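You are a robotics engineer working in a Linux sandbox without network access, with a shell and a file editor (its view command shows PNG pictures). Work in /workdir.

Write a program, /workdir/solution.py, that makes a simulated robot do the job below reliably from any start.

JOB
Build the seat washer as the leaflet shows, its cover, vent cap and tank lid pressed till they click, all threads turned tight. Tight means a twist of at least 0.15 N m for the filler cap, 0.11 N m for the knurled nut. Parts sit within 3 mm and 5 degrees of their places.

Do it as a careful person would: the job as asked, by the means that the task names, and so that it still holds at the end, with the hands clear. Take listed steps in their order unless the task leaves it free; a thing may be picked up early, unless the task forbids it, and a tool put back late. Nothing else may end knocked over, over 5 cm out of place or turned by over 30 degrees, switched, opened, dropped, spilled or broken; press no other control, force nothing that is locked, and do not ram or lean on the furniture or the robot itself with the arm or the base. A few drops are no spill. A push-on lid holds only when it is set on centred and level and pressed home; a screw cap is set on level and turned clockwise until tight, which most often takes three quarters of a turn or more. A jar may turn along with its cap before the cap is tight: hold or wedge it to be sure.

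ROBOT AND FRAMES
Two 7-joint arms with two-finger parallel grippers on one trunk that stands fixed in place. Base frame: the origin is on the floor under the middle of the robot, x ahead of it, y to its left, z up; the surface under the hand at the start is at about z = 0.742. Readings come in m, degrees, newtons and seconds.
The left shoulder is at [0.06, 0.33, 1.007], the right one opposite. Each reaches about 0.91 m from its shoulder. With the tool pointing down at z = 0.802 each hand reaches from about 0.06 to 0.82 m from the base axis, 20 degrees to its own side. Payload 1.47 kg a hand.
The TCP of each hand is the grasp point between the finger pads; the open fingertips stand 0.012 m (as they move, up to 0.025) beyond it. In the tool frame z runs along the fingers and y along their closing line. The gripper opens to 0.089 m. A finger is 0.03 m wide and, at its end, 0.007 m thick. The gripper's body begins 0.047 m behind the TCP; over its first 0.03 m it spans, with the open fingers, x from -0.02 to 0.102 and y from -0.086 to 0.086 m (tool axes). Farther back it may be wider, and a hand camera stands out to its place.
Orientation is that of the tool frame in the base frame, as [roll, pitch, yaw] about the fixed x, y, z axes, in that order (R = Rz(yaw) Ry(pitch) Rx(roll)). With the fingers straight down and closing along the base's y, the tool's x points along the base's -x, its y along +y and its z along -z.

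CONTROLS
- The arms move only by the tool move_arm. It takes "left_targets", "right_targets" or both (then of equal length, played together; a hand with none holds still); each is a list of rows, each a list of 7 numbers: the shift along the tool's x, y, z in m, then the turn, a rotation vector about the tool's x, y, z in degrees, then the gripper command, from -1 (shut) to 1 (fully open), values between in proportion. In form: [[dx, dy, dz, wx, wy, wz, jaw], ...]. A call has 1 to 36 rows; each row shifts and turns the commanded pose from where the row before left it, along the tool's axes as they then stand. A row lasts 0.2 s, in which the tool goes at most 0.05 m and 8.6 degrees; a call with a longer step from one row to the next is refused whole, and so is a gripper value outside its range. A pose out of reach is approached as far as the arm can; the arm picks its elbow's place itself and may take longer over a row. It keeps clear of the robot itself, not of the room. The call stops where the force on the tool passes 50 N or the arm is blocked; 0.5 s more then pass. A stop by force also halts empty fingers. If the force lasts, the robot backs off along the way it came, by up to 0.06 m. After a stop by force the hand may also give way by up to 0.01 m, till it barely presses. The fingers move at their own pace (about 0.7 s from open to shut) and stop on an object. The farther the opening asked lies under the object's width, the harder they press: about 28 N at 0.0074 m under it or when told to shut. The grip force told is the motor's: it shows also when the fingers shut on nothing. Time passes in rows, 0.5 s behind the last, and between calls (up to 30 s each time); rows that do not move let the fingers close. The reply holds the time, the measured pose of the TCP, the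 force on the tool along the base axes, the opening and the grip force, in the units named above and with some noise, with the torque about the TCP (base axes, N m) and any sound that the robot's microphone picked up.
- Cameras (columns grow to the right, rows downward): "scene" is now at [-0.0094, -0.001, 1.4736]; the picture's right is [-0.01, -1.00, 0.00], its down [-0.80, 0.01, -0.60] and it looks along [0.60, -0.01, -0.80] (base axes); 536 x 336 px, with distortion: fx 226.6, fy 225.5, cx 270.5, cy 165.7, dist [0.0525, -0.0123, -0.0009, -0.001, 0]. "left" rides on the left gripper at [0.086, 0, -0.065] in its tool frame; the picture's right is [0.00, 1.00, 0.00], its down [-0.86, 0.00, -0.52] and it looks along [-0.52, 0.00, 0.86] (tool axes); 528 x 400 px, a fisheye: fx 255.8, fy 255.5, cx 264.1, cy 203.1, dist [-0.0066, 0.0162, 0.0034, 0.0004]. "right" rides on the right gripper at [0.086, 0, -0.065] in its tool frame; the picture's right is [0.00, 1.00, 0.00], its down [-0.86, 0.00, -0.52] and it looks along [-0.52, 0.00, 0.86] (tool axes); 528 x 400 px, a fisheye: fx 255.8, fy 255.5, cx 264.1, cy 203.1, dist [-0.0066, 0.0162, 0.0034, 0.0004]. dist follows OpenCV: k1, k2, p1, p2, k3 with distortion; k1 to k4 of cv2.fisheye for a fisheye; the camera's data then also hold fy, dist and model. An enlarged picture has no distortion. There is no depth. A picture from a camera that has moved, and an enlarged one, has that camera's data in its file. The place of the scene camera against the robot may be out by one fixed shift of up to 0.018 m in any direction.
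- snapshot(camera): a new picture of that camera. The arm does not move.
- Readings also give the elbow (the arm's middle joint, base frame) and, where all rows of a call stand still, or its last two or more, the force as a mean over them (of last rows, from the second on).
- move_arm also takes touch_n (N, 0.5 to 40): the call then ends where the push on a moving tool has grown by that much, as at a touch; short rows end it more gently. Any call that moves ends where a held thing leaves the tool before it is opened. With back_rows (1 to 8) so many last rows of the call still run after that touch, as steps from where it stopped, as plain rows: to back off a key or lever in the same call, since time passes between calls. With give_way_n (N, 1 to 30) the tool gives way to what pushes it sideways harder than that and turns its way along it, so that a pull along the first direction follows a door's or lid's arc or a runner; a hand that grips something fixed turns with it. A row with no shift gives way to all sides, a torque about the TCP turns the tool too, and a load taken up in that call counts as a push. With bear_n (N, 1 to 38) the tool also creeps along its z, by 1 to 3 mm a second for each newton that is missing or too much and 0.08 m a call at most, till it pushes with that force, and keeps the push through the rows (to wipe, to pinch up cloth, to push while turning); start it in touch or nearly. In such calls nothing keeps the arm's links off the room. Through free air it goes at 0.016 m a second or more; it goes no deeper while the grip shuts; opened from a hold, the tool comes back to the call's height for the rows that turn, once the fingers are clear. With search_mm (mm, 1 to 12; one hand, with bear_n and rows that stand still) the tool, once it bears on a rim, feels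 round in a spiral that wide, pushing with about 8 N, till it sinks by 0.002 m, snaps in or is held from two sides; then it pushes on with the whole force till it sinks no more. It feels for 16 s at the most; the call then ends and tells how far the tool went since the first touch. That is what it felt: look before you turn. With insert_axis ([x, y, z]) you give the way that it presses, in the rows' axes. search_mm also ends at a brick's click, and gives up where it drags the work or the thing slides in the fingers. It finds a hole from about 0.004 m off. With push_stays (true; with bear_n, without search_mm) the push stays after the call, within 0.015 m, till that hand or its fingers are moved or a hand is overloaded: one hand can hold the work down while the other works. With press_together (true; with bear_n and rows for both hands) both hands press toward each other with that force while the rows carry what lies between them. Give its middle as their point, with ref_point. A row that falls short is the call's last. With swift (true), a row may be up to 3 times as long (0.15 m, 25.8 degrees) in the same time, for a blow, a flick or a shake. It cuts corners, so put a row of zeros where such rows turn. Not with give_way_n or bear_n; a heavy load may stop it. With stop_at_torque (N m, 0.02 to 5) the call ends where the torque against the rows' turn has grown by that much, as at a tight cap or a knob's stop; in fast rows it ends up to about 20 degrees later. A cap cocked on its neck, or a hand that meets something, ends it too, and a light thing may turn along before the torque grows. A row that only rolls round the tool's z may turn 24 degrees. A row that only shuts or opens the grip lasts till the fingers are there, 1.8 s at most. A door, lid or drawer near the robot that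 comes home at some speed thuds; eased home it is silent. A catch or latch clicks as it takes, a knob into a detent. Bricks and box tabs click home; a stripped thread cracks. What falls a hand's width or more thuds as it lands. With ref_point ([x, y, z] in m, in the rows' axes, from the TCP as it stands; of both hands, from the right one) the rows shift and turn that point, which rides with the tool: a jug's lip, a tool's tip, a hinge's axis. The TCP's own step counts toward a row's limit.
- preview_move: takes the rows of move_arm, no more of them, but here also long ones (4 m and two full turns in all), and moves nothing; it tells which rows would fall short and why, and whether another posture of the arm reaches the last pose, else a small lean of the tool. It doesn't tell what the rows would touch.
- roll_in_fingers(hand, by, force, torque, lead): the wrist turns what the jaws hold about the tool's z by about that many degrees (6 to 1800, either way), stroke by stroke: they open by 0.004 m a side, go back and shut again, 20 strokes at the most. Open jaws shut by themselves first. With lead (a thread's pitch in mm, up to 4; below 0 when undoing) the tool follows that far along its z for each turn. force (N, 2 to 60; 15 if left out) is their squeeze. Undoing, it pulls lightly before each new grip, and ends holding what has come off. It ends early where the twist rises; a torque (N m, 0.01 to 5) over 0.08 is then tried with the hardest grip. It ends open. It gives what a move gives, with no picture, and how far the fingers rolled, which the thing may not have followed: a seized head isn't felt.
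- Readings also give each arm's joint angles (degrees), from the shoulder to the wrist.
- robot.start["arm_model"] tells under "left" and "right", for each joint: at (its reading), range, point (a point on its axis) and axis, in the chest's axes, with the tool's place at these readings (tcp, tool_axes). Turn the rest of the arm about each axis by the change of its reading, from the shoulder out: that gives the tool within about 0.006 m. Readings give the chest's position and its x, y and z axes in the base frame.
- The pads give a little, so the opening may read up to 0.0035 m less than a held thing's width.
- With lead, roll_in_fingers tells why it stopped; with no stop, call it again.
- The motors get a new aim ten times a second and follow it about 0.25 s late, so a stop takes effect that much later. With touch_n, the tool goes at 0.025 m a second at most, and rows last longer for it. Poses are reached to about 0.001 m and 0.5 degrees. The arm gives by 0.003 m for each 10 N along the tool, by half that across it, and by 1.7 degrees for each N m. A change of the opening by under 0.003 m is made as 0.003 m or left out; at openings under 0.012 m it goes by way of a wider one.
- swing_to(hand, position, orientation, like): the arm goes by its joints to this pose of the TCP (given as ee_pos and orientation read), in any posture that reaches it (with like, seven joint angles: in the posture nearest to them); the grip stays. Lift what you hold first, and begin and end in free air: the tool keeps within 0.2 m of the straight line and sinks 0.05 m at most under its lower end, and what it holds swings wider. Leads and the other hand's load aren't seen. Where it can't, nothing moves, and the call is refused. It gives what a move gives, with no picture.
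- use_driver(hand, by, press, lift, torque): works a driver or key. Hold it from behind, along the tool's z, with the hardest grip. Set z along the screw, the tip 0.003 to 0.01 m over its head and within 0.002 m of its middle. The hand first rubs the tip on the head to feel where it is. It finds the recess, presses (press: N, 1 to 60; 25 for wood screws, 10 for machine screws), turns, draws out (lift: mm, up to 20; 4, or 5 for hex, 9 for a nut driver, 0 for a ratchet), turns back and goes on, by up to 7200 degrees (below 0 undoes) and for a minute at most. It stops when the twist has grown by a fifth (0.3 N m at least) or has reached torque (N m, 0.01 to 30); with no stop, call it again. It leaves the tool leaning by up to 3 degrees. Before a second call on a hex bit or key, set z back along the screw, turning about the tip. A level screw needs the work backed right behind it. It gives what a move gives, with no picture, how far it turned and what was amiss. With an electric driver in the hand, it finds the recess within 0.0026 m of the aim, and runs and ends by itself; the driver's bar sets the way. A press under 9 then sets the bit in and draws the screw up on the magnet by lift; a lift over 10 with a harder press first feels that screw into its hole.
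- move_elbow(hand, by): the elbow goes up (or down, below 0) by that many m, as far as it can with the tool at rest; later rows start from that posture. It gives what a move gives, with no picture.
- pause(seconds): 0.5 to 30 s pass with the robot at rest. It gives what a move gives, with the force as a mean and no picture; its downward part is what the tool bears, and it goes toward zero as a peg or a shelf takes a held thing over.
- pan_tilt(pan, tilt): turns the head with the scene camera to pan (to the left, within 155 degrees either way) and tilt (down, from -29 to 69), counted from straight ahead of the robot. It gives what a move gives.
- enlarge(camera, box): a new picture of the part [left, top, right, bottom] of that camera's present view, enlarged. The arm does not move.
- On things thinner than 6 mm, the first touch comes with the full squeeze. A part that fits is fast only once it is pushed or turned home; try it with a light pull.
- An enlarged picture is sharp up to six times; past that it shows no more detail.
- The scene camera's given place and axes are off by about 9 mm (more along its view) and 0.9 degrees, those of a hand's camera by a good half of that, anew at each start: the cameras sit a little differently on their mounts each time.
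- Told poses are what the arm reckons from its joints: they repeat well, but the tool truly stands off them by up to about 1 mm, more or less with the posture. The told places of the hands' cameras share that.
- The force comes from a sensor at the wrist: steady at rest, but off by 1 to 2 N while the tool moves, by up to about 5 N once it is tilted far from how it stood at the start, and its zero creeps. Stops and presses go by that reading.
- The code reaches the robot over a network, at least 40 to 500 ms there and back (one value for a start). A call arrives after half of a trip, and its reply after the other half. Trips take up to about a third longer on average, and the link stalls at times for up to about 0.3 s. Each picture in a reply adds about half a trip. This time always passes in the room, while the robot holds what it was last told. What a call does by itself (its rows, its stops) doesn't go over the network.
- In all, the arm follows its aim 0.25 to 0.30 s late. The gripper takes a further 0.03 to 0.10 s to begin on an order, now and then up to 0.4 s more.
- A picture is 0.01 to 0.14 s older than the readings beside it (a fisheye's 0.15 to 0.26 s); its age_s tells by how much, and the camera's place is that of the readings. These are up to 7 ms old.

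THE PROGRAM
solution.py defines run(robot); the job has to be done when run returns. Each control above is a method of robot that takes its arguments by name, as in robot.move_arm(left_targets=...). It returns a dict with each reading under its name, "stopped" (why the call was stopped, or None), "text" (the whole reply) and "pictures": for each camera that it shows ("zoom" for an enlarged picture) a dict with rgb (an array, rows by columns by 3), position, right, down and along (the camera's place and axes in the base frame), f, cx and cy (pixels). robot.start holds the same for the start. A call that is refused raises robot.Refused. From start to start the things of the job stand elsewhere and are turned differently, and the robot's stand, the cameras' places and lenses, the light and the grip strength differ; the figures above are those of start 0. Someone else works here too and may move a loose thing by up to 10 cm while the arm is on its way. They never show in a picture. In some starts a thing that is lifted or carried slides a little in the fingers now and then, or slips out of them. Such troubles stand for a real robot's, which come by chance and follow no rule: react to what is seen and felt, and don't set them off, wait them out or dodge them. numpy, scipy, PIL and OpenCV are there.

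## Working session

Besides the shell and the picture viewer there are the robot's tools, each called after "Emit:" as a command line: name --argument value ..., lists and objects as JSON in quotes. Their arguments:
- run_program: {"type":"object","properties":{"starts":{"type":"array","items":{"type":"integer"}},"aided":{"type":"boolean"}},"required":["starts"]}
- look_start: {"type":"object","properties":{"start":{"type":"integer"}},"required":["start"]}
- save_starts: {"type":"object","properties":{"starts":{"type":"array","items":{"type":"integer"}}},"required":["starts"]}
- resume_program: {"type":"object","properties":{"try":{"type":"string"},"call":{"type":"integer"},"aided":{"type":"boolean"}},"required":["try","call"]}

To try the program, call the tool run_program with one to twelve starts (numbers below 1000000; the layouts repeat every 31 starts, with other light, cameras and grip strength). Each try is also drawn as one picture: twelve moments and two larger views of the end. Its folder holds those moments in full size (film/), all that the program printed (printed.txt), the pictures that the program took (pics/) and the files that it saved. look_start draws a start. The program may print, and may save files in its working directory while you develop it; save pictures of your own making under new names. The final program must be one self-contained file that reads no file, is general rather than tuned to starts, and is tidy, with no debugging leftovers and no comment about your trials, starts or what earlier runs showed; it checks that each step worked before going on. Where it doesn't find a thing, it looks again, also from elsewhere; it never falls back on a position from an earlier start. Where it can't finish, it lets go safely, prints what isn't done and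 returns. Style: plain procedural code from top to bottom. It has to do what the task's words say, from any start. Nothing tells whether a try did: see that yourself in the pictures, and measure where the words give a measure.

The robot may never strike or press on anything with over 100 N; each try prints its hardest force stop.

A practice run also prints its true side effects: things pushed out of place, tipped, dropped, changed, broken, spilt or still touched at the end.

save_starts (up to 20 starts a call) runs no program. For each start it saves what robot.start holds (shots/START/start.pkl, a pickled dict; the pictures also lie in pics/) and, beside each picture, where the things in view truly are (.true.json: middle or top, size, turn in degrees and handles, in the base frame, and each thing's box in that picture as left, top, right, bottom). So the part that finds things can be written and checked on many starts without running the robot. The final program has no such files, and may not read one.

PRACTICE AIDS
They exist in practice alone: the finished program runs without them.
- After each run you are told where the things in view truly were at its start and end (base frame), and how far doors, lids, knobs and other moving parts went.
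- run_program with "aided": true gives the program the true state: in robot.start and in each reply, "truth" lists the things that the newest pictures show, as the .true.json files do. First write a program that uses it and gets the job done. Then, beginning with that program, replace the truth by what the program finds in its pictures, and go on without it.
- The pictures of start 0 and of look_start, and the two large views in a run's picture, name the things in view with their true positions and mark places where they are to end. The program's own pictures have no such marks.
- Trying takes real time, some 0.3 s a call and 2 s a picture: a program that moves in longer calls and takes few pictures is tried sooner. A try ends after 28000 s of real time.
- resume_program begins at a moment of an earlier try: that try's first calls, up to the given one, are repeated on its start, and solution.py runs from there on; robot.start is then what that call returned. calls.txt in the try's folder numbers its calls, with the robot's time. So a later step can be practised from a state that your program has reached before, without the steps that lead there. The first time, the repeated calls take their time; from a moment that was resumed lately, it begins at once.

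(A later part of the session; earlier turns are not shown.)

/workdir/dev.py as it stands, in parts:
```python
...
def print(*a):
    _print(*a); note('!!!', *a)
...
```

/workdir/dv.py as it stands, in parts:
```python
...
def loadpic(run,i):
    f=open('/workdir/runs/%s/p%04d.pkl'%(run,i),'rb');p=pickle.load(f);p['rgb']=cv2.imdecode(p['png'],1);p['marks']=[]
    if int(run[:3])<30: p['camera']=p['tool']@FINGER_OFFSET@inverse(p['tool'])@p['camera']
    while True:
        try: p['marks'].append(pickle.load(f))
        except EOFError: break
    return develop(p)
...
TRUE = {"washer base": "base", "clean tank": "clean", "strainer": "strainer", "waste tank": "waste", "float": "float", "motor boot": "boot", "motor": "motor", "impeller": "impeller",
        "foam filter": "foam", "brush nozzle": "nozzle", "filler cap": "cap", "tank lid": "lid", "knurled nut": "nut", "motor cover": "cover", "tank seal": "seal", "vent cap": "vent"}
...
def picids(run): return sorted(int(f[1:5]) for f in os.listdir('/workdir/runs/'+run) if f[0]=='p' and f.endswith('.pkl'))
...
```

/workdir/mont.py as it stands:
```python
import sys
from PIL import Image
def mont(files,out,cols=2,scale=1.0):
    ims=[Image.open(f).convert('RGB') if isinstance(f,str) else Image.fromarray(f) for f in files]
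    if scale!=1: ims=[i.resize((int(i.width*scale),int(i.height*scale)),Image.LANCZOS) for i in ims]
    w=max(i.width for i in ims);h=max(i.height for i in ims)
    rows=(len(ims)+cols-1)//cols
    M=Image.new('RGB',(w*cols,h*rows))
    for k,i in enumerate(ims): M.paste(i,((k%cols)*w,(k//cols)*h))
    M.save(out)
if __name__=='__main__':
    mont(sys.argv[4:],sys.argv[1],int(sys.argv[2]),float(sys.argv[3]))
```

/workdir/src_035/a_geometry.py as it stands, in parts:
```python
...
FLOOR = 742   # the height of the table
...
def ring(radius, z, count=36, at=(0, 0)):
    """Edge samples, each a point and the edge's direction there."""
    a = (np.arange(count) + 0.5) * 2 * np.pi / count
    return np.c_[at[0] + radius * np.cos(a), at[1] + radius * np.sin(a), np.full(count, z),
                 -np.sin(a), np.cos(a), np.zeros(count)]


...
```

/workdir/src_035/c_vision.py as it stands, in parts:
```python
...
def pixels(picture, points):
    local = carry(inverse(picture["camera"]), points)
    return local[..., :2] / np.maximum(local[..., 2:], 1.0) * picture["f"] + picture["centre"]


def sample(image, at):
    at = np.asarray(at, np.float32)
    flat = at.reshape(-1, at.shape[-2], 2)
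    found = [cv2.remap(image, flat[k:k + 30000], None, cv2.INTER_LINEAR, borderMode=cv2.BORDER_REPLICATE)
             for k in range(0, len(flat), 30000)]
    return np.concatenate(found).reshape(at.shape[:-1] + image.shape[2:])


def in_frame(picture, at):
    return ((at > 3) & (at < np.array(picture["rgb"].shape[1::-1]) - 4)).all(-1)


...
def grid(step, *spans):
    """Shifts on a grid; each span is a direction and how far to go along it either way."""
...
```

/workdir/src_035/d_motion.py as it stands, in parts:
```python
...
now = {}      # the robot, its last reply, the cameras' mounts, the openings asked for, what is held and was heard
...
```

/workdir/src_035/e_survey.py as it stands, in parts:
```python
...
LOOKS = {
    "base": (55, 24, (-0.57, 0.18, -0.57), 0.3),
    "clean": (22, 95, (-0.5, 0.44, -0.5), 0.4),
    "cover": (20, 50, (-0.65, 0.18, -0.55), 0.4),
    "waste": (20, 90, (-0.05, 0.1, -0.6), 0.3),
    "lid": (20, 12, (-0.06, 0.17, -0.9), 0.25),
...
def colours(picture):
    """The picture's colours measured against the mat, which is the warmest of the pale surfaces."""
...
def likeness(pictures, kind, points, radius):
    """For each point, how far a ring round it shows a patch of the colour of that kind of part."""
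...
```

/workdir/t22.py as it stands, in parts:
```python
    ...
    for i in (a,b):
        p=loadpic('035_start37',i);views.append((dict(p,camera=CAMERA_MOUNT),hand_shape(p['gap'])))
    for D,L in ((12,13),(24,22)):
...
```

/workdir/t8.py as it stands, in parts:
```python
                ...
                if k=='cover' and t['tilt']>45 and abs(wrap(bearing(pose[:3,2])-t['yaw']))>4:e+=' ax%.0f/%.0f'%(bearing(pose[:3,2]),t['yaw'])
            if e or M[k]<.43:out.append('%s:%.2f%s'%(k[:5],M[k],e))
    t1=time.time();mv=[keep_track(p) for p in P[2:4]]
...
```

View /workdir/v.png

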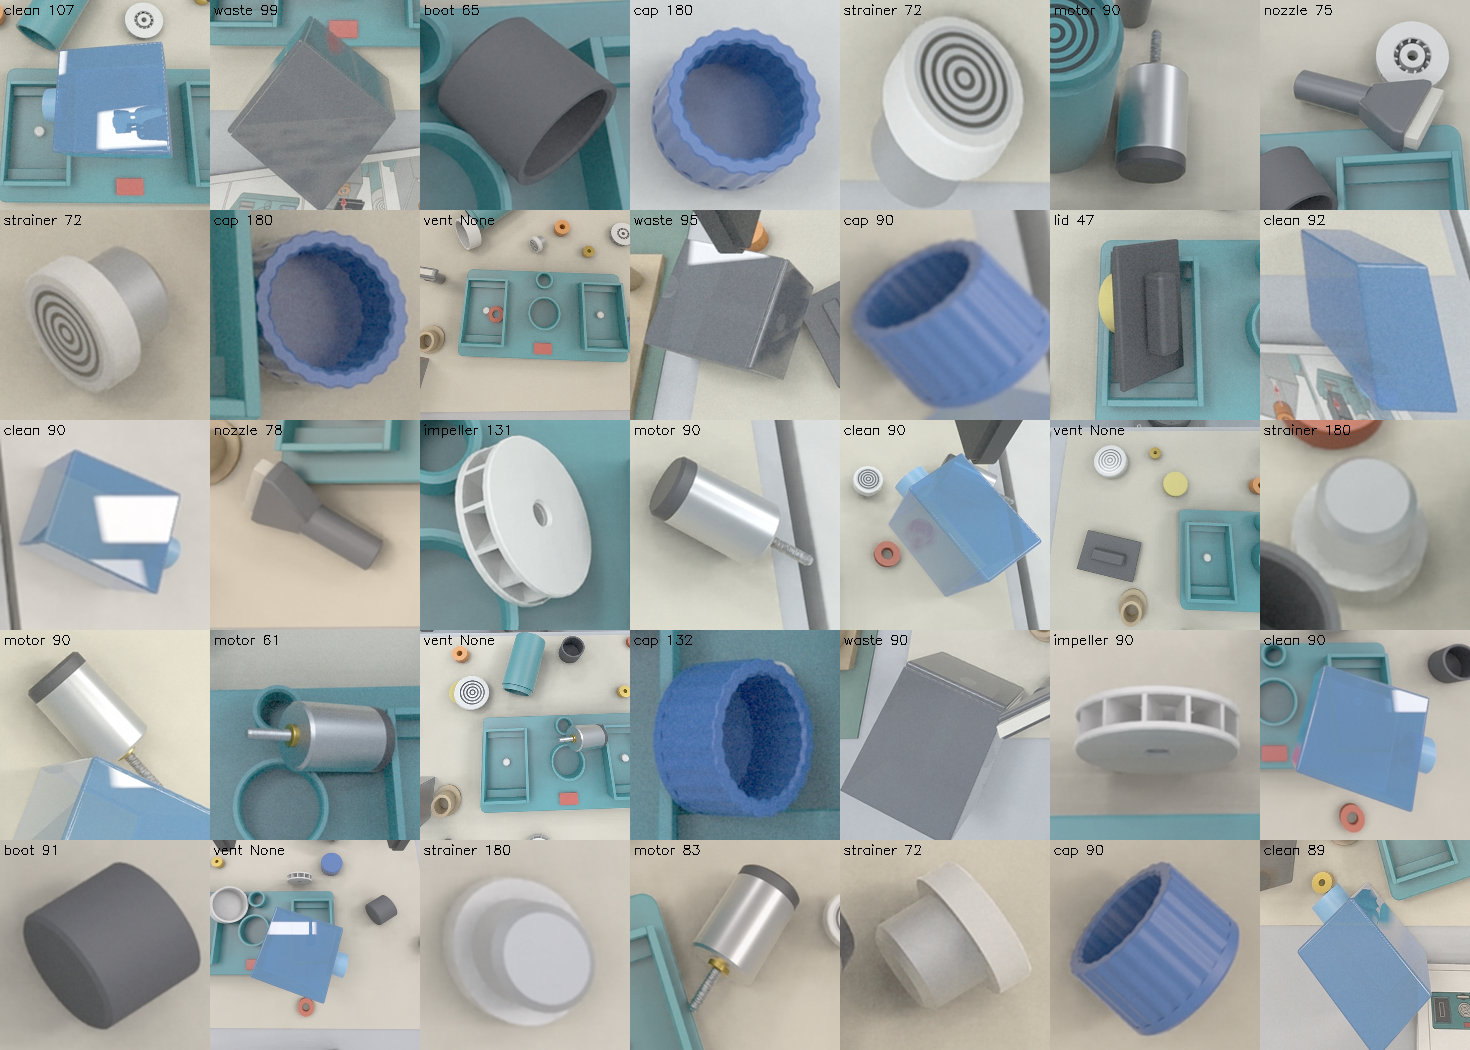

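```bash
cd /workdir && cat > t27.py <<'EOF'
exec(open('dv.py').read())
import collections
R=sorted(os.path.basename(f) for f in glob.glob('runs/03[456]*') if f[-8:]!='_start37')
D=collections.defaultdict(list)
for r in R:
    P=[loadpic(r,i) for i in picids(r)[4:10]];T={}
    for p in P:
        for t in p['truth']:
            if t['name'] in TRUE: T[(t['name'],tuple(np.round(t['centre'],2)))]=t
    now['area']=(np.array([0,-999]),np.array([999,999]))
    for t in T.values():
        k=TRUE[t['name']];rad,h,col,gl=LOOKS[k];c=np.array([t['centre'][0]*1000,t['centre'][1]*1000,FLOOR+h])
        pts=grid(5,(X,5),(Y,5))+c;lk=likeness(P,k,pts,rad).max()
        v=[sample(colours(p),pixels(p,c+ring(rad,0,8)[:,:3])) for p in P if in_frame(p,pixels(p,c+ring(rad,0,8)[:,:3])).all()]
        D[k].append((lk,*np.median(np.vstack(v),0),r[2:].replace('_start','_')))
for k,v in D.items():
    a=np.array([x[:4] for x in v]);o=np.argsort(a[:,0])[:3]
    print(k,LOOKS[k][2],'med',np.median(a,0).round(2),'sd',a[:,1:].std(0).round(2),'worst',' '.join('%s:%.2f%s'%(v[i][4],a[i,0],a[i,1:].round(2)) for i in o).replace('[ ','[').replace('  ',' '))
EOF
python3 t27.py
```

```text
Traceback (most recent call last):
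  File "/workdir/t27.py", line 15, in <module>
    D[k].append((lk,*np.median(np.vstack(v),0),r[2:].replace('_start','_')))
                               ~~~~~~~~~^^^
ValueError: need at least one array to concatenate
```

```bash
cd /workdir && sed -i 's/^        D\[k\].append/        if not v: print("unseen",r,k,t["centre"]);continue\n        D[k].append/' t27.py && python3 t27.py | cut -c1-230
```

```text
unseen 034_start8 cover [0.365, 0.022, 0.771]
unseen 035_start39 cover [0.365, 0.022, 0.771]
base (-0.57, 0.18, -0.57) med [ 0.56 -0.59  0.19 -0.61] sd [0.04 0.   0.05] worst 5_12:0.48[-0.59 0.19 -0.55] 5_40:0.48[-0.68 0.19 -0.68] 6_74:0.49[-0.56 0.18 -0.53]
seal (0.68, -0.09, -0.57) med [ 0.74  0.71 -0.1  -0.56] sd [0.04 0.01 0.04] worst 5_36:0.46[0.53 -0.07 -0.59] 4_5:0.54[0.64 -0.09 -0.59] 4_9:0.59[0.68 -0.1 -0.62]
clean (-0.5, 0.44, -0.5) med [ 0.58 -0.49  0.42 -0.55] sd [0.04 0.05 0.06] worst 4_4:0.48[-0.57 0.55 -0.6 ] 6_71:0.49[-0.49 0.42 -0.49] 5_14:0.49[-0.45 0.39 -0.35]
strainer (-0.05, 0.14, -0.15) med [ 0.63 -0.05  0.15 -0.19] sd [0.01 0.01 0.09] worst 4_8:0.55[-0.05 0.14 -0.05] 6_68:0.55[-0.05 0.15 -0.25] 5_32:0.56[-0.05 0.15 -0.12]
waste (-0.05, 0.1, -0.6) med [ 0.49 -0.05  0.1  -0.6 ] sd [0.02 0.04 0.08] worst 4_4:0.35[-0.08 0.17 -0.61] 6_66:0.39[-0.07 0.17 -0.62] 5_12:0.40[-0.07 0.16 -0.62]
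float (0.48, -0.5, -0.28) med [ 0.71  0.49 -0.48 -0.26] sd [0.03 0.07 0.07] worst 6_74:0.42[0.55 -0.71 -0.34] 4_2:0.45[0.45 -0.43 -0.08] 5_12:0.45[0.53 -0.66 -0.31]
boot (-0.06, 0.17, -1.8) med [ 0.63 -0.06  0.17 -1.75] sd [0.01 0.01 0.09] worst 6_15:0.51[-0.05 0.18 -1.92] 5_10:0.52[-0.06 0.18 -2.08] 5_12:0.56[-0.06 0.16 -1.64]
motor (-0.05, 0.14, 0.05) med [ 0.53 -0.05  0.14  0.02] sd [0.01 0.01 0.23] worst 5_11:0.43[-0.05 0.14 -0.2 ] 5_12:0.45[-0.05 0.13 -0.26] 5_39:0.45[-0.04 0.12 0.45]
impeller (-0.04, 0.12, 0.26) med [ 0.68 -0.04  0.11  0.28] sd [0.01 0.01 0.03] worst 6_68:0.52[-0.04 0.11 0.28] 4_6:0.53[-0.04 0.11 0.3 ] 6_69:0.62[-0.06 0.12 0.28]
foam (0.04, -0.6, -0.05) med [ 0.78  0.05 -0.59 -0.03] sd [0.02 0.03 0.04] worst 5_32:0.21[-0.06 -0.43 -0.06] 4_1:0.61[0.02 -0.58 0.03] 6_63:0.65[0.05 -0.61 -0. ]
nozzle (-0.06, 0.17, -1.1) med [ 0.39 -0.04  0.09 -0.74] sd [0.01 0.02 0.19] worst 5_36:0.18[-0.02 0.06 -0.47] 5_34:0.23[-0.05 0.07 -0.52] 6_74:0.27[-0.02 0.06 -0.68]
cap (-0.38, 0.66, -0.55) med [ 0.66 -0.4   0.68 -0.56] sd [0.05 0.04 0.08] worst 6_73:0.48[-0.28 0.61 -0.34] 6_68:0.56[-0.46 0.71 -0.63] 5_11:0.58[-0.29 0.6 -0.4 ]
lid (-0.06, 0.17, -0.9) med [ 0.69 -0.06  0.17 -0.91] sd [0.01 0.01 0.09] worst 6_62:0.56[-0.08 0.18 -0.78] 5_31:0.57[-0.05 0.16 -0.73] 5_10:0.61[-0.06 0.18 -0.76]
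nut (0.15, -0.7, -0.3) med [ 0.65  0.17 -0.75 -0.27] sd [0.04 0.09 0.2 ] worst 6_69:0.36[0.06 -0.45 0.06] 4_6:0.37[0.07 -0.55 0.06] 6_68:0.40[0.08 -0.58 -0.03]
cover (-0.65, 0.18, -0.55) med [ 0.5  -0.72  0.19 -0.47] sd [0.08 0.01 0.08] worst 6_62:0.38[-0.5  0.15 -0.73] 5_31:0.38[-0.5  0.15 -0.7 ] 5_36:0.38[-0.72 0.18 -0.41]
vent (-0.04, 0.13, 0.28) med [ 0.48 -0.06  0.14  0.39] sd [0.01 0.   0.02] worst 5_12:0.43[-0.06 0.14 0.4 ] 6_74:0.53[-0.05 0.14 0.37]
```

```bash
cd /workdir; wc -l src/*
```

```text
  125 src/a_geometry.py
  120 src/b_models.py
   23 src/b_steps.py
  175 src/c_vision.py
  216 src/d_motion.py
  119 src/e_looking.py
  266 src/e_survey.py
  194 src/f_planning.py
  234 src/g_handling.py
  158 src/h_threads.py
   62 src/i_main.py
 1692 total
```

```bash
cd /workdir; cat src/a_geometry.py src/b_models.py src/b_steps.py
```

```text
"""Builds the seat washer in the order of its leaflet.

Every part has a small model of solids, edges and colours. The hand cameras are
first calibrated on their own fingers, then the models are matched to pictures
to find the parts, to see how a part sits in the fingers and where it must go.
Lengths are in mm and angles in degrees; a pose is a 4 x 4 matrix.
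"""
from collections import namedtuple

import cv2
import numpy as np
from scipy.spatial.transform import Rotation

X, Y, Z = np.eye(3)
FLOOR = 742   # the height of the table


# ---------------------------------------------------------------- poses

def shift(x=0.0, y=0.0, z=0.0):
    pose = np.eye(4)
    pose[:3, 3] = x, y, z
    return pose


def turn(vector, about=(0, 0, 0)):
    """A turn by a rotation vector about a point."""
    pose = np.eye(4)
    pose[:3, :3] = Rotation.from_rotvec(vector, degrees=True).as_matrix()
    pose[:3, 3] = about - pose[:3, :3] @ about
    return pose


def inverse(pose):
    return np.linalg.inv(pose)


def carry(pose, points):
    return np.asarray(points, float) @ pose[:3, :3].T + pose[:3, 3]


def turn_of(pose):
    return Rotation.from_matrix(pose[:3, :3]).as_rotvec(degrees=True)


def unit(vector):
    return vector / (np.linalg.norm(vector, axis=-1, keepdims=True) + 1e-12)


def wrap(angle):
    return (angle + 180) % 360 - 180


def bearing(vector):
    return np.degrees(np.arctan2(vector[1], vector[0]))


def angle_between(a, b):
    return np.degrees(np.arccos(np.clip(unit(a) @ unit(b), -1, 1)))


def lean_of(pose):
    return angle_between(pose[:3, 2], Z)


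def lying(pose):
    return lean_of(pose) > 30


def levelled(pose):
    """The pose with its z axis set upright."""
    return shift(*pose[:3, 3]) @ turn(Z * bearing(pose[:3, 0]))


# ---------------------------------------------------------------- shapes

def tube(radius, low, high, wall=999, at=(0, 0)):
    return [1, *at, radius, radius, low, high, wall]


def block(half_x, half_y, low, high, wall=999, at=(0, 0)):
    return [0, *at, half_x, half_y, low, high, wall]


def distance(solids, points):
    """Signed distance of points from a union of tubes and blocks."""
    is_round, x, y, half_x, half_y, low, high, wall = np.asarray(solids, float).T
    dx = np.abs(points[..., :1] - x)
    dy = np.abs(points[..., 1:2] - y)
    side = np.where(is_round > 0, np.hypot(dx, dy) - half_x, corner(dx - half_x, dy - half_y))
    side = np.maximum(side, -side - wall)
    return corner(side, np.maximum(low - points[..., 2:], points[..., 2:] - high)).min(-1)


def corner(a, b):
    return np.hypot(np.maximum(a, 0), np.maximum(b, 0)) + np.minimum(np.maximum(a, b), 0)


def ring(radius, z, count=36, at=(0, 0)):
    """Edge samples, each a point and the edge's direction there."""
    a = (np.arange(count) + 0.5) * 2 * np.pi / count
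    return np.c_[at[0] + radius * np.cos(a), at[1] + radius * np.sin(a), np.full(count, z),
                 -np.sin(a), np.cos(a), np.zeros(count)]


def line(a, b, count):
    a, b = np.array(a, float), np.array(b, float)
    share = np.linspace(0, 1, count + 2)[1:-1, None]
    return np.c_[a + share * (b - a), np.tile(unit(b - a), (count, 1))]


def oblong(half_x, half_y, z, count=10, at=(0, 0), cut=0):
    x, y = at
    sides = []
    for s in (-1, 1):
        sides.append(line((x - half_x + cut, y + s * half_y, z), (x + half_x - cut, y + s * half_y, z), count))
        sides.append(line((x + s * half_x, y - half_y + cut, z), (x + s * half_x, y + half_y - cut, z), count))
    return np.vstack(sides)


def posts(half_x, half_y, low, high, count=6):
    return np.vstack([line((s * half_x, t * half_y, low), (s * half_x, t * half_y, high), count)
                      for s in (-1, 1) for t in (-1, 1)])


# ---------------------------------------------------------------- the parts
# A part's frame has its origin in the middle of its foot and z up. "walls" are
# round walls (radius, low, high and, if off the axis, x and y), whose outline depends on the point of view.

def shape(solids, edges, walls=()):
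    solids, walls = np.array(solids, float), [(*wall, 0, 0)[:5] for wall in walls]
    return {"solids": solids, "edges": np.vstack(edges), "walls": walls, "height": solids[:, 6].max(),
            "radius": np.where(solids[:, 0] > 0, solids[:, 3] + np.hypot(solids[:, 1], solids[:, 2]),
                               np.hypot(*(np.abs(solids[:, 1:3]) + solids[:, 3:5]).T)).max()}


def span(model):
    """The radius of a ball round a shape's middle that holds all of it."""
    return np.hypot(model["radius"], np.abs(model["solids"][:, 5:7] - model["height"] / 2).max())


def joined(parts):
    """One shape made of several, each given with the place of its foot; all but the first lend it few edge samples."""
    strides = [1] + [max(len(model["edges"]) // 50, 1) for model, _ in parts[1:]]
    return shape(np.vstack([model["solids"] + (0, x, y, 0, 0, z, z, 0) for model, (x, y, z) in parts]),
                 [model["edges"][::stride] + (*place, 0, 0, 0) for (model, place), stride in zip(parts, strides)],
                 [np.add(wall, (0, z, z, x, y)) for model, (x, y, z) in parts for wall in model["walls"]])


CLEAN_SIDE, DIRTY_SIDE, HOLDER, SWITCH = (-94, 0), (94, 0), (0, -52), (0, 50)
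POCKETS = (CLEAN_SIDE, DIRTY_SIDE)
OBLONG = ("clean", "waste", "lid", "nozzle")   # the other parts are round

SHAPES = {
    "base": shape(
        [block(135, 70, 0, 24), tube(25.1, 22, 48, 3), tube(14, 22, 45.5, 3.6, HOLDER), block(14, 9, 22, 30, at=SWITCH)]
        + [block(34, 51, 22, 48, 3.8, at) for at in POCKETS] + [tube(5, 22, 31.5, at=at) for at in POCKETS]
        + [block(30, 5, 22, 32, at=(at[0], y)) for at in POCKETS for y in (-42.4, 42.4)],
        [oblong(135, 69.8, 22.6, 14, cut=12), ring(22.7, 48.2), ring(24.95, 48.2),
         ring(10.3, 44.9, 20, HOLDER), ring(14, 46, 20, HOLDER)]
        + [oblong(30.1, 47.1, 48, 12, at) for at in POCKETS] + [oblong(33.9, 50.7, 48, 12, at) for at in POCKETS]
        + [ring(4.55, 31.6, 16, at) for at in POCKETS]),
    "seal": shape([tube(12.9, 0, 8.5, 7)], [ring(12.95, 8.6, 48), ring(5.9, 7.9), ring(13, 1.2)], [(12.95, 1, 8.5)]),
    "boot": shape([tube(21.3, 0, 36, 2.7), tube(21, 0, 4)],
                  [ring(21.3, 35.9, 60), ring(18.2, 35, 48), ring(21.2, 1.3)], [(21.3, 2, 35)]),
    "motor": shape([tube(17.8, 0, 54), tube(6, 54, 56.5), tube(2.9, 56, 81)],
                   [ring(17.8, 52.6, 48), ring(6, 54.5, 20), ring(3, 79.7, 12), ring(18, 2.4)],
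                   [(17.7, 4, 52), (3, 58, 79)]),
    "impeller": shape([tube(23.4, 0, 12, 20)],
                      [ring(23.55, 12, 60), ring(11.75, 12), ring(8.05, 12, 24), ring(2.9, 11.9, 16), ring(23.3, 0.2)]),
    "nut": shape([tube(10.8, 0, 13, 7.4)], [ring(10.75, 13, 48), ring(3, 12.9, 24), ring(10.7, 0.5)], [(10.7, 0, 13)]),
    "cover": shape([tube(28.9, 0, 96.5, 3), tube(25.8, 96, 104, 3.5), tube(26, 92, 95)],
                   [ring(25.9, 104, 48), ring(22.6, 104, 48), ring(28.8, 96.2, 48), ring(28.6, 0.5, 48)],
                   [(28.9, 1, 88), (28.9, 88, 96), (25.85, 98, 103.5)]),
    "foam": shape([tube(21.7, 0, 16.9), tube(20.6, 16, 18)], [ring(21.7, 16.9, 60), ring(21.8, 0.9)], [(21.7, 1, 16)]),
    "vent": shape([tube(29.2, 0, 21), tube(28.2, 20, 22)],
                  [ring(29.3, 21, 48), ring(29.3, 0)] + [ring(r, 22.1, 20) for r in (21.2, 18.7, 15.85, 13.4, 10.55, 8.1)],
                  [(29.35, 1, 21)]),
    "clean": shape([block(29.2, 46.2, 0, 94.4), tube(16, 94, 114, 4)],
                   [oblong(29.2, 46.15, 94.1, 12, cut=3), oblong(29, 46.15, 1.2, 6, cut=3), posts(29, 45.7, 2, 93),
                    ring(16.05, 114.2), ring(12, 113.2), ring(16.1, 96.8)], [(16.1, 97, 114)]),
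    "strainer": shape([tube(10.6, 0, 15), tube(15.4, 15, 22.4), tube(14.8, 22, 23)],
                      [ring(15.4, 22.7, 48), ring(15.4, 15), ring(11, 0, 20)] + [ring(r, 23.2, 20) for r in (11.3, 9.9, 8.2, 6.9)],
                      [(15.4, 15, 22)]),
    "cap": shape([tube(20.8, 0, 23), tube(20, 22, 24)], [ring(20, 24, 24), ring(20.9, 23, 60), ring(20.7, 0.8)],
                 [(20.8, 1, 23)]),
    "waste": shape([block(29.2, 46.2, 0, 96, 2.8), tube(6.7, 0, 69), tube(4.5, 69, 87)],
                   [oblong(29.2, 46.2, 95.9, 12), oblong(26.3, 43.4, 96, 8), oblong(29.1, 46.1, 0.5, 6),
                    posts(29.15, 46.1, 2, 95), ring(4.5, 87, 16)], [(4.5, 70, 86)]),
    "float": shape([tube(14.9, 0, 18, 9.7)], [ring(14.9, 18, 48), ring(5.1, 17.1), ring(14.8, 1.3)], [(14.9, 0, 18)]),
    "lid": shape([block(26, 43, 0, 6), block(29, 46, 6.5, 11.6), block(7.8, 25.4, 11, 26.8)],
                 [oblong(29.1, 45.9, 11.5, 12, cut=2), oblong(29.5, 46.5, 7.8, 12, cut=2), oblong(7.7, 25.5, 26.9, 8, cut=2)]),
    "nozzle": shape([tube(9.5, 0, 45), block(18, 7.7, 45, 62), block(26.6, 7.7, 62, 79), block(25, 4.1, 79, 87.5)],
                    [oblong(25, 4.1, 87.4, 8), oblong(25.1, 4.1, 79.9, 8), oblong(26.7, 7.9, 78.7, 6, cut=2), ring(9.7, 0.5, 20)]
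                    + [line((s * 9.8, t * 7.7, 45), (s * 27, t * 7.7, 72.4), 6) for s in (-1, 1) for t in (-1, 1)],
                    [(9.5, 1, 40)]),
    "stand": shape([tube(22.2, 0, 5), tube(15, 5, 26.5, 4.5)], [ring(22.2, 4.7), ring(15, 26.4), ring(10.5, 26.4)],
                   [(15, 6, 26)]),
}


# ---------------------------------------------------------------- the hand

FULLY_OPEN = 88.8
CAMERA_MOUNT = np.array([[0, -0.8558, -0.5173, 86.3], [1, 0, 0, 0], [0, -0.5173, 0.8558, -64.4], [0, 0, 0, 1]])
FINGER_OFFSET = shift(-0.18, 0.15, -1.1) @ turn((0, 0.3, 0.14))   # where the fingers' outline lies against the tool


def fingertip(gap):
    """How far the fingertips stand beyond the TCP; the linkage swings them out as they close."""
    return np.sqrt(55 ** 2 - (gap / 2 - 9) ** 2) - 29.9


def hand_shape(gap):
    """The fingers and the body as the hand's own camera sees them."""
    tip, edges = fingertip(gap), []
    solids = [block(20, 50, -120, -47), block(37, 50, -300, -77), block(13, 18, -110, -73, at=(-41, 0))]
    for s in (-1, 1):
        pad = s * gap / 2
        solids += [block(15.5, 3.5, tip - 38, tip, at=(0, pad + s * 3.5)),
                   block(7, 4, tip - 38, tip - 8, at=(0, pad + s * 10.5)),
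                   block(15, 18, tip - 70, tip - 35, at=(0, pad + s * 18))]
        edges += [line((14.32, pad + s * 3, tip), (14.32, pad + s * 6.5, tip), 8),
                  line((15.65, pad + s * 7.03, tip - 2), (15.65, pad + s * 7.03, tip - 13), 10),
                  line((12, pad, tip - 1), (-12, pad, tip - 1), 12),
                  line((-14.38, pad, tip - 3.5), (-14.38, pad, tip - 31.5), 12)]
        if gap < 30:
            edges += [line((6.73, pad + s * 14.29, tip - 10.5), (6.73, pad + s * 14.29, tip - 23.5), 8),
                      line((13.37, pad + s * 0.2, tip - 1), (13.37, pad + s * 1.6, tip - 1), 3)]
    return shape(solids, edges)


def hand_balls(gap):
    """Balls (x, y, z, radius) that fill the hand: fingers, linkage, body, wrist and camera."""
    tip, balls = fingertip(gap), []
    for s in (-1, 1):
        pad = s * gap / 2
        balls += [(x, pad + s * 3.5, tip - z, 3.5) for x in (-12.5, -4, 4, 12.5) for z in (3.5, 14, 26)]
        balls += [(x, pad + s * 10, tip - z, 4.5) for x in (-3, 3) for z in (13, 25)]
        balls += [(x, pad + s * y, tip - z, r) for x in (-7, 7) for y, z, r in ((9, 41, 9), (19, 52, 10), (30, 62, 12))]
        balls += [(x, s * y, -62, 15) for x in (-6, 6) for y in (12, 36)] + [(0, s * 13, -110, 38)]
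    balls += [(0, 0, -150, 42), (0, 0, -195, 44), (0, 0, -247, 62), (88, 0, -68, 19), (60, 0, -90, 10), (-41, 0, -88, 19)]
    return np.array(balls)


# ---------------------------------------------------------------- the leaflet
# Each step: the part, what it sits on, its place there, how far above that place it first meets
# anything and how far above it comes to rest, the push that gets it there, and how it is made fast.

Step = namedtuple("Step", "name parent place entry rest push fastening")
STEPS = [
    Step("first seal", "base", (*CLEAN_SIDE, 24), 8, 0, 6, None),
    Step("second seal", "base", (*DIRTY_SIDE, 24), 8, 0, 6, None),
    Step("boot", "base", (0, 0, 24), 26, 0, 8, None),
    Step("motor", "boot", (0, 0, 4), 32, 0, 10, None),
    Step("impeller", "motor", (0, 0, 57.5), 24, 0, 8, None),
    Step("nut", "motor", (0, 0, 69.5), 12, 5.7, 4, "thread"),
    Step("cover", "base", (0, 0, 24), 86, 1.5, 10, "click"),
    Step("foam", "cover", (0, 0, 96), 8, 0, 4, None),
    Step("vent", "cover", (0, 0, 97), 18, 1.5, 10, "click"),
    Step("clean", "base", (*CLEAN_SIDE, 32.7), 16, 0, 10, None),
    Step("strainer", "clean", (0, 0, 99), 15, 0, 5, None),
    Step("cap", "clean", (0, 0, 102), 21, 9, 5, "thread"),
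    Step("waste", "base", (*DIRTY_SIDE, 32.7), 16, 0, 10, None),
    Step("float", "waste", (0, 0, 66), 31, 0, 4, None),
    Step("lid", "waste", (0, 0, 90), 7, 1, 10, "click"),
    Step("nozzle", "base", (*HOLDER, 24), 23, 0, 8, None),
]
```

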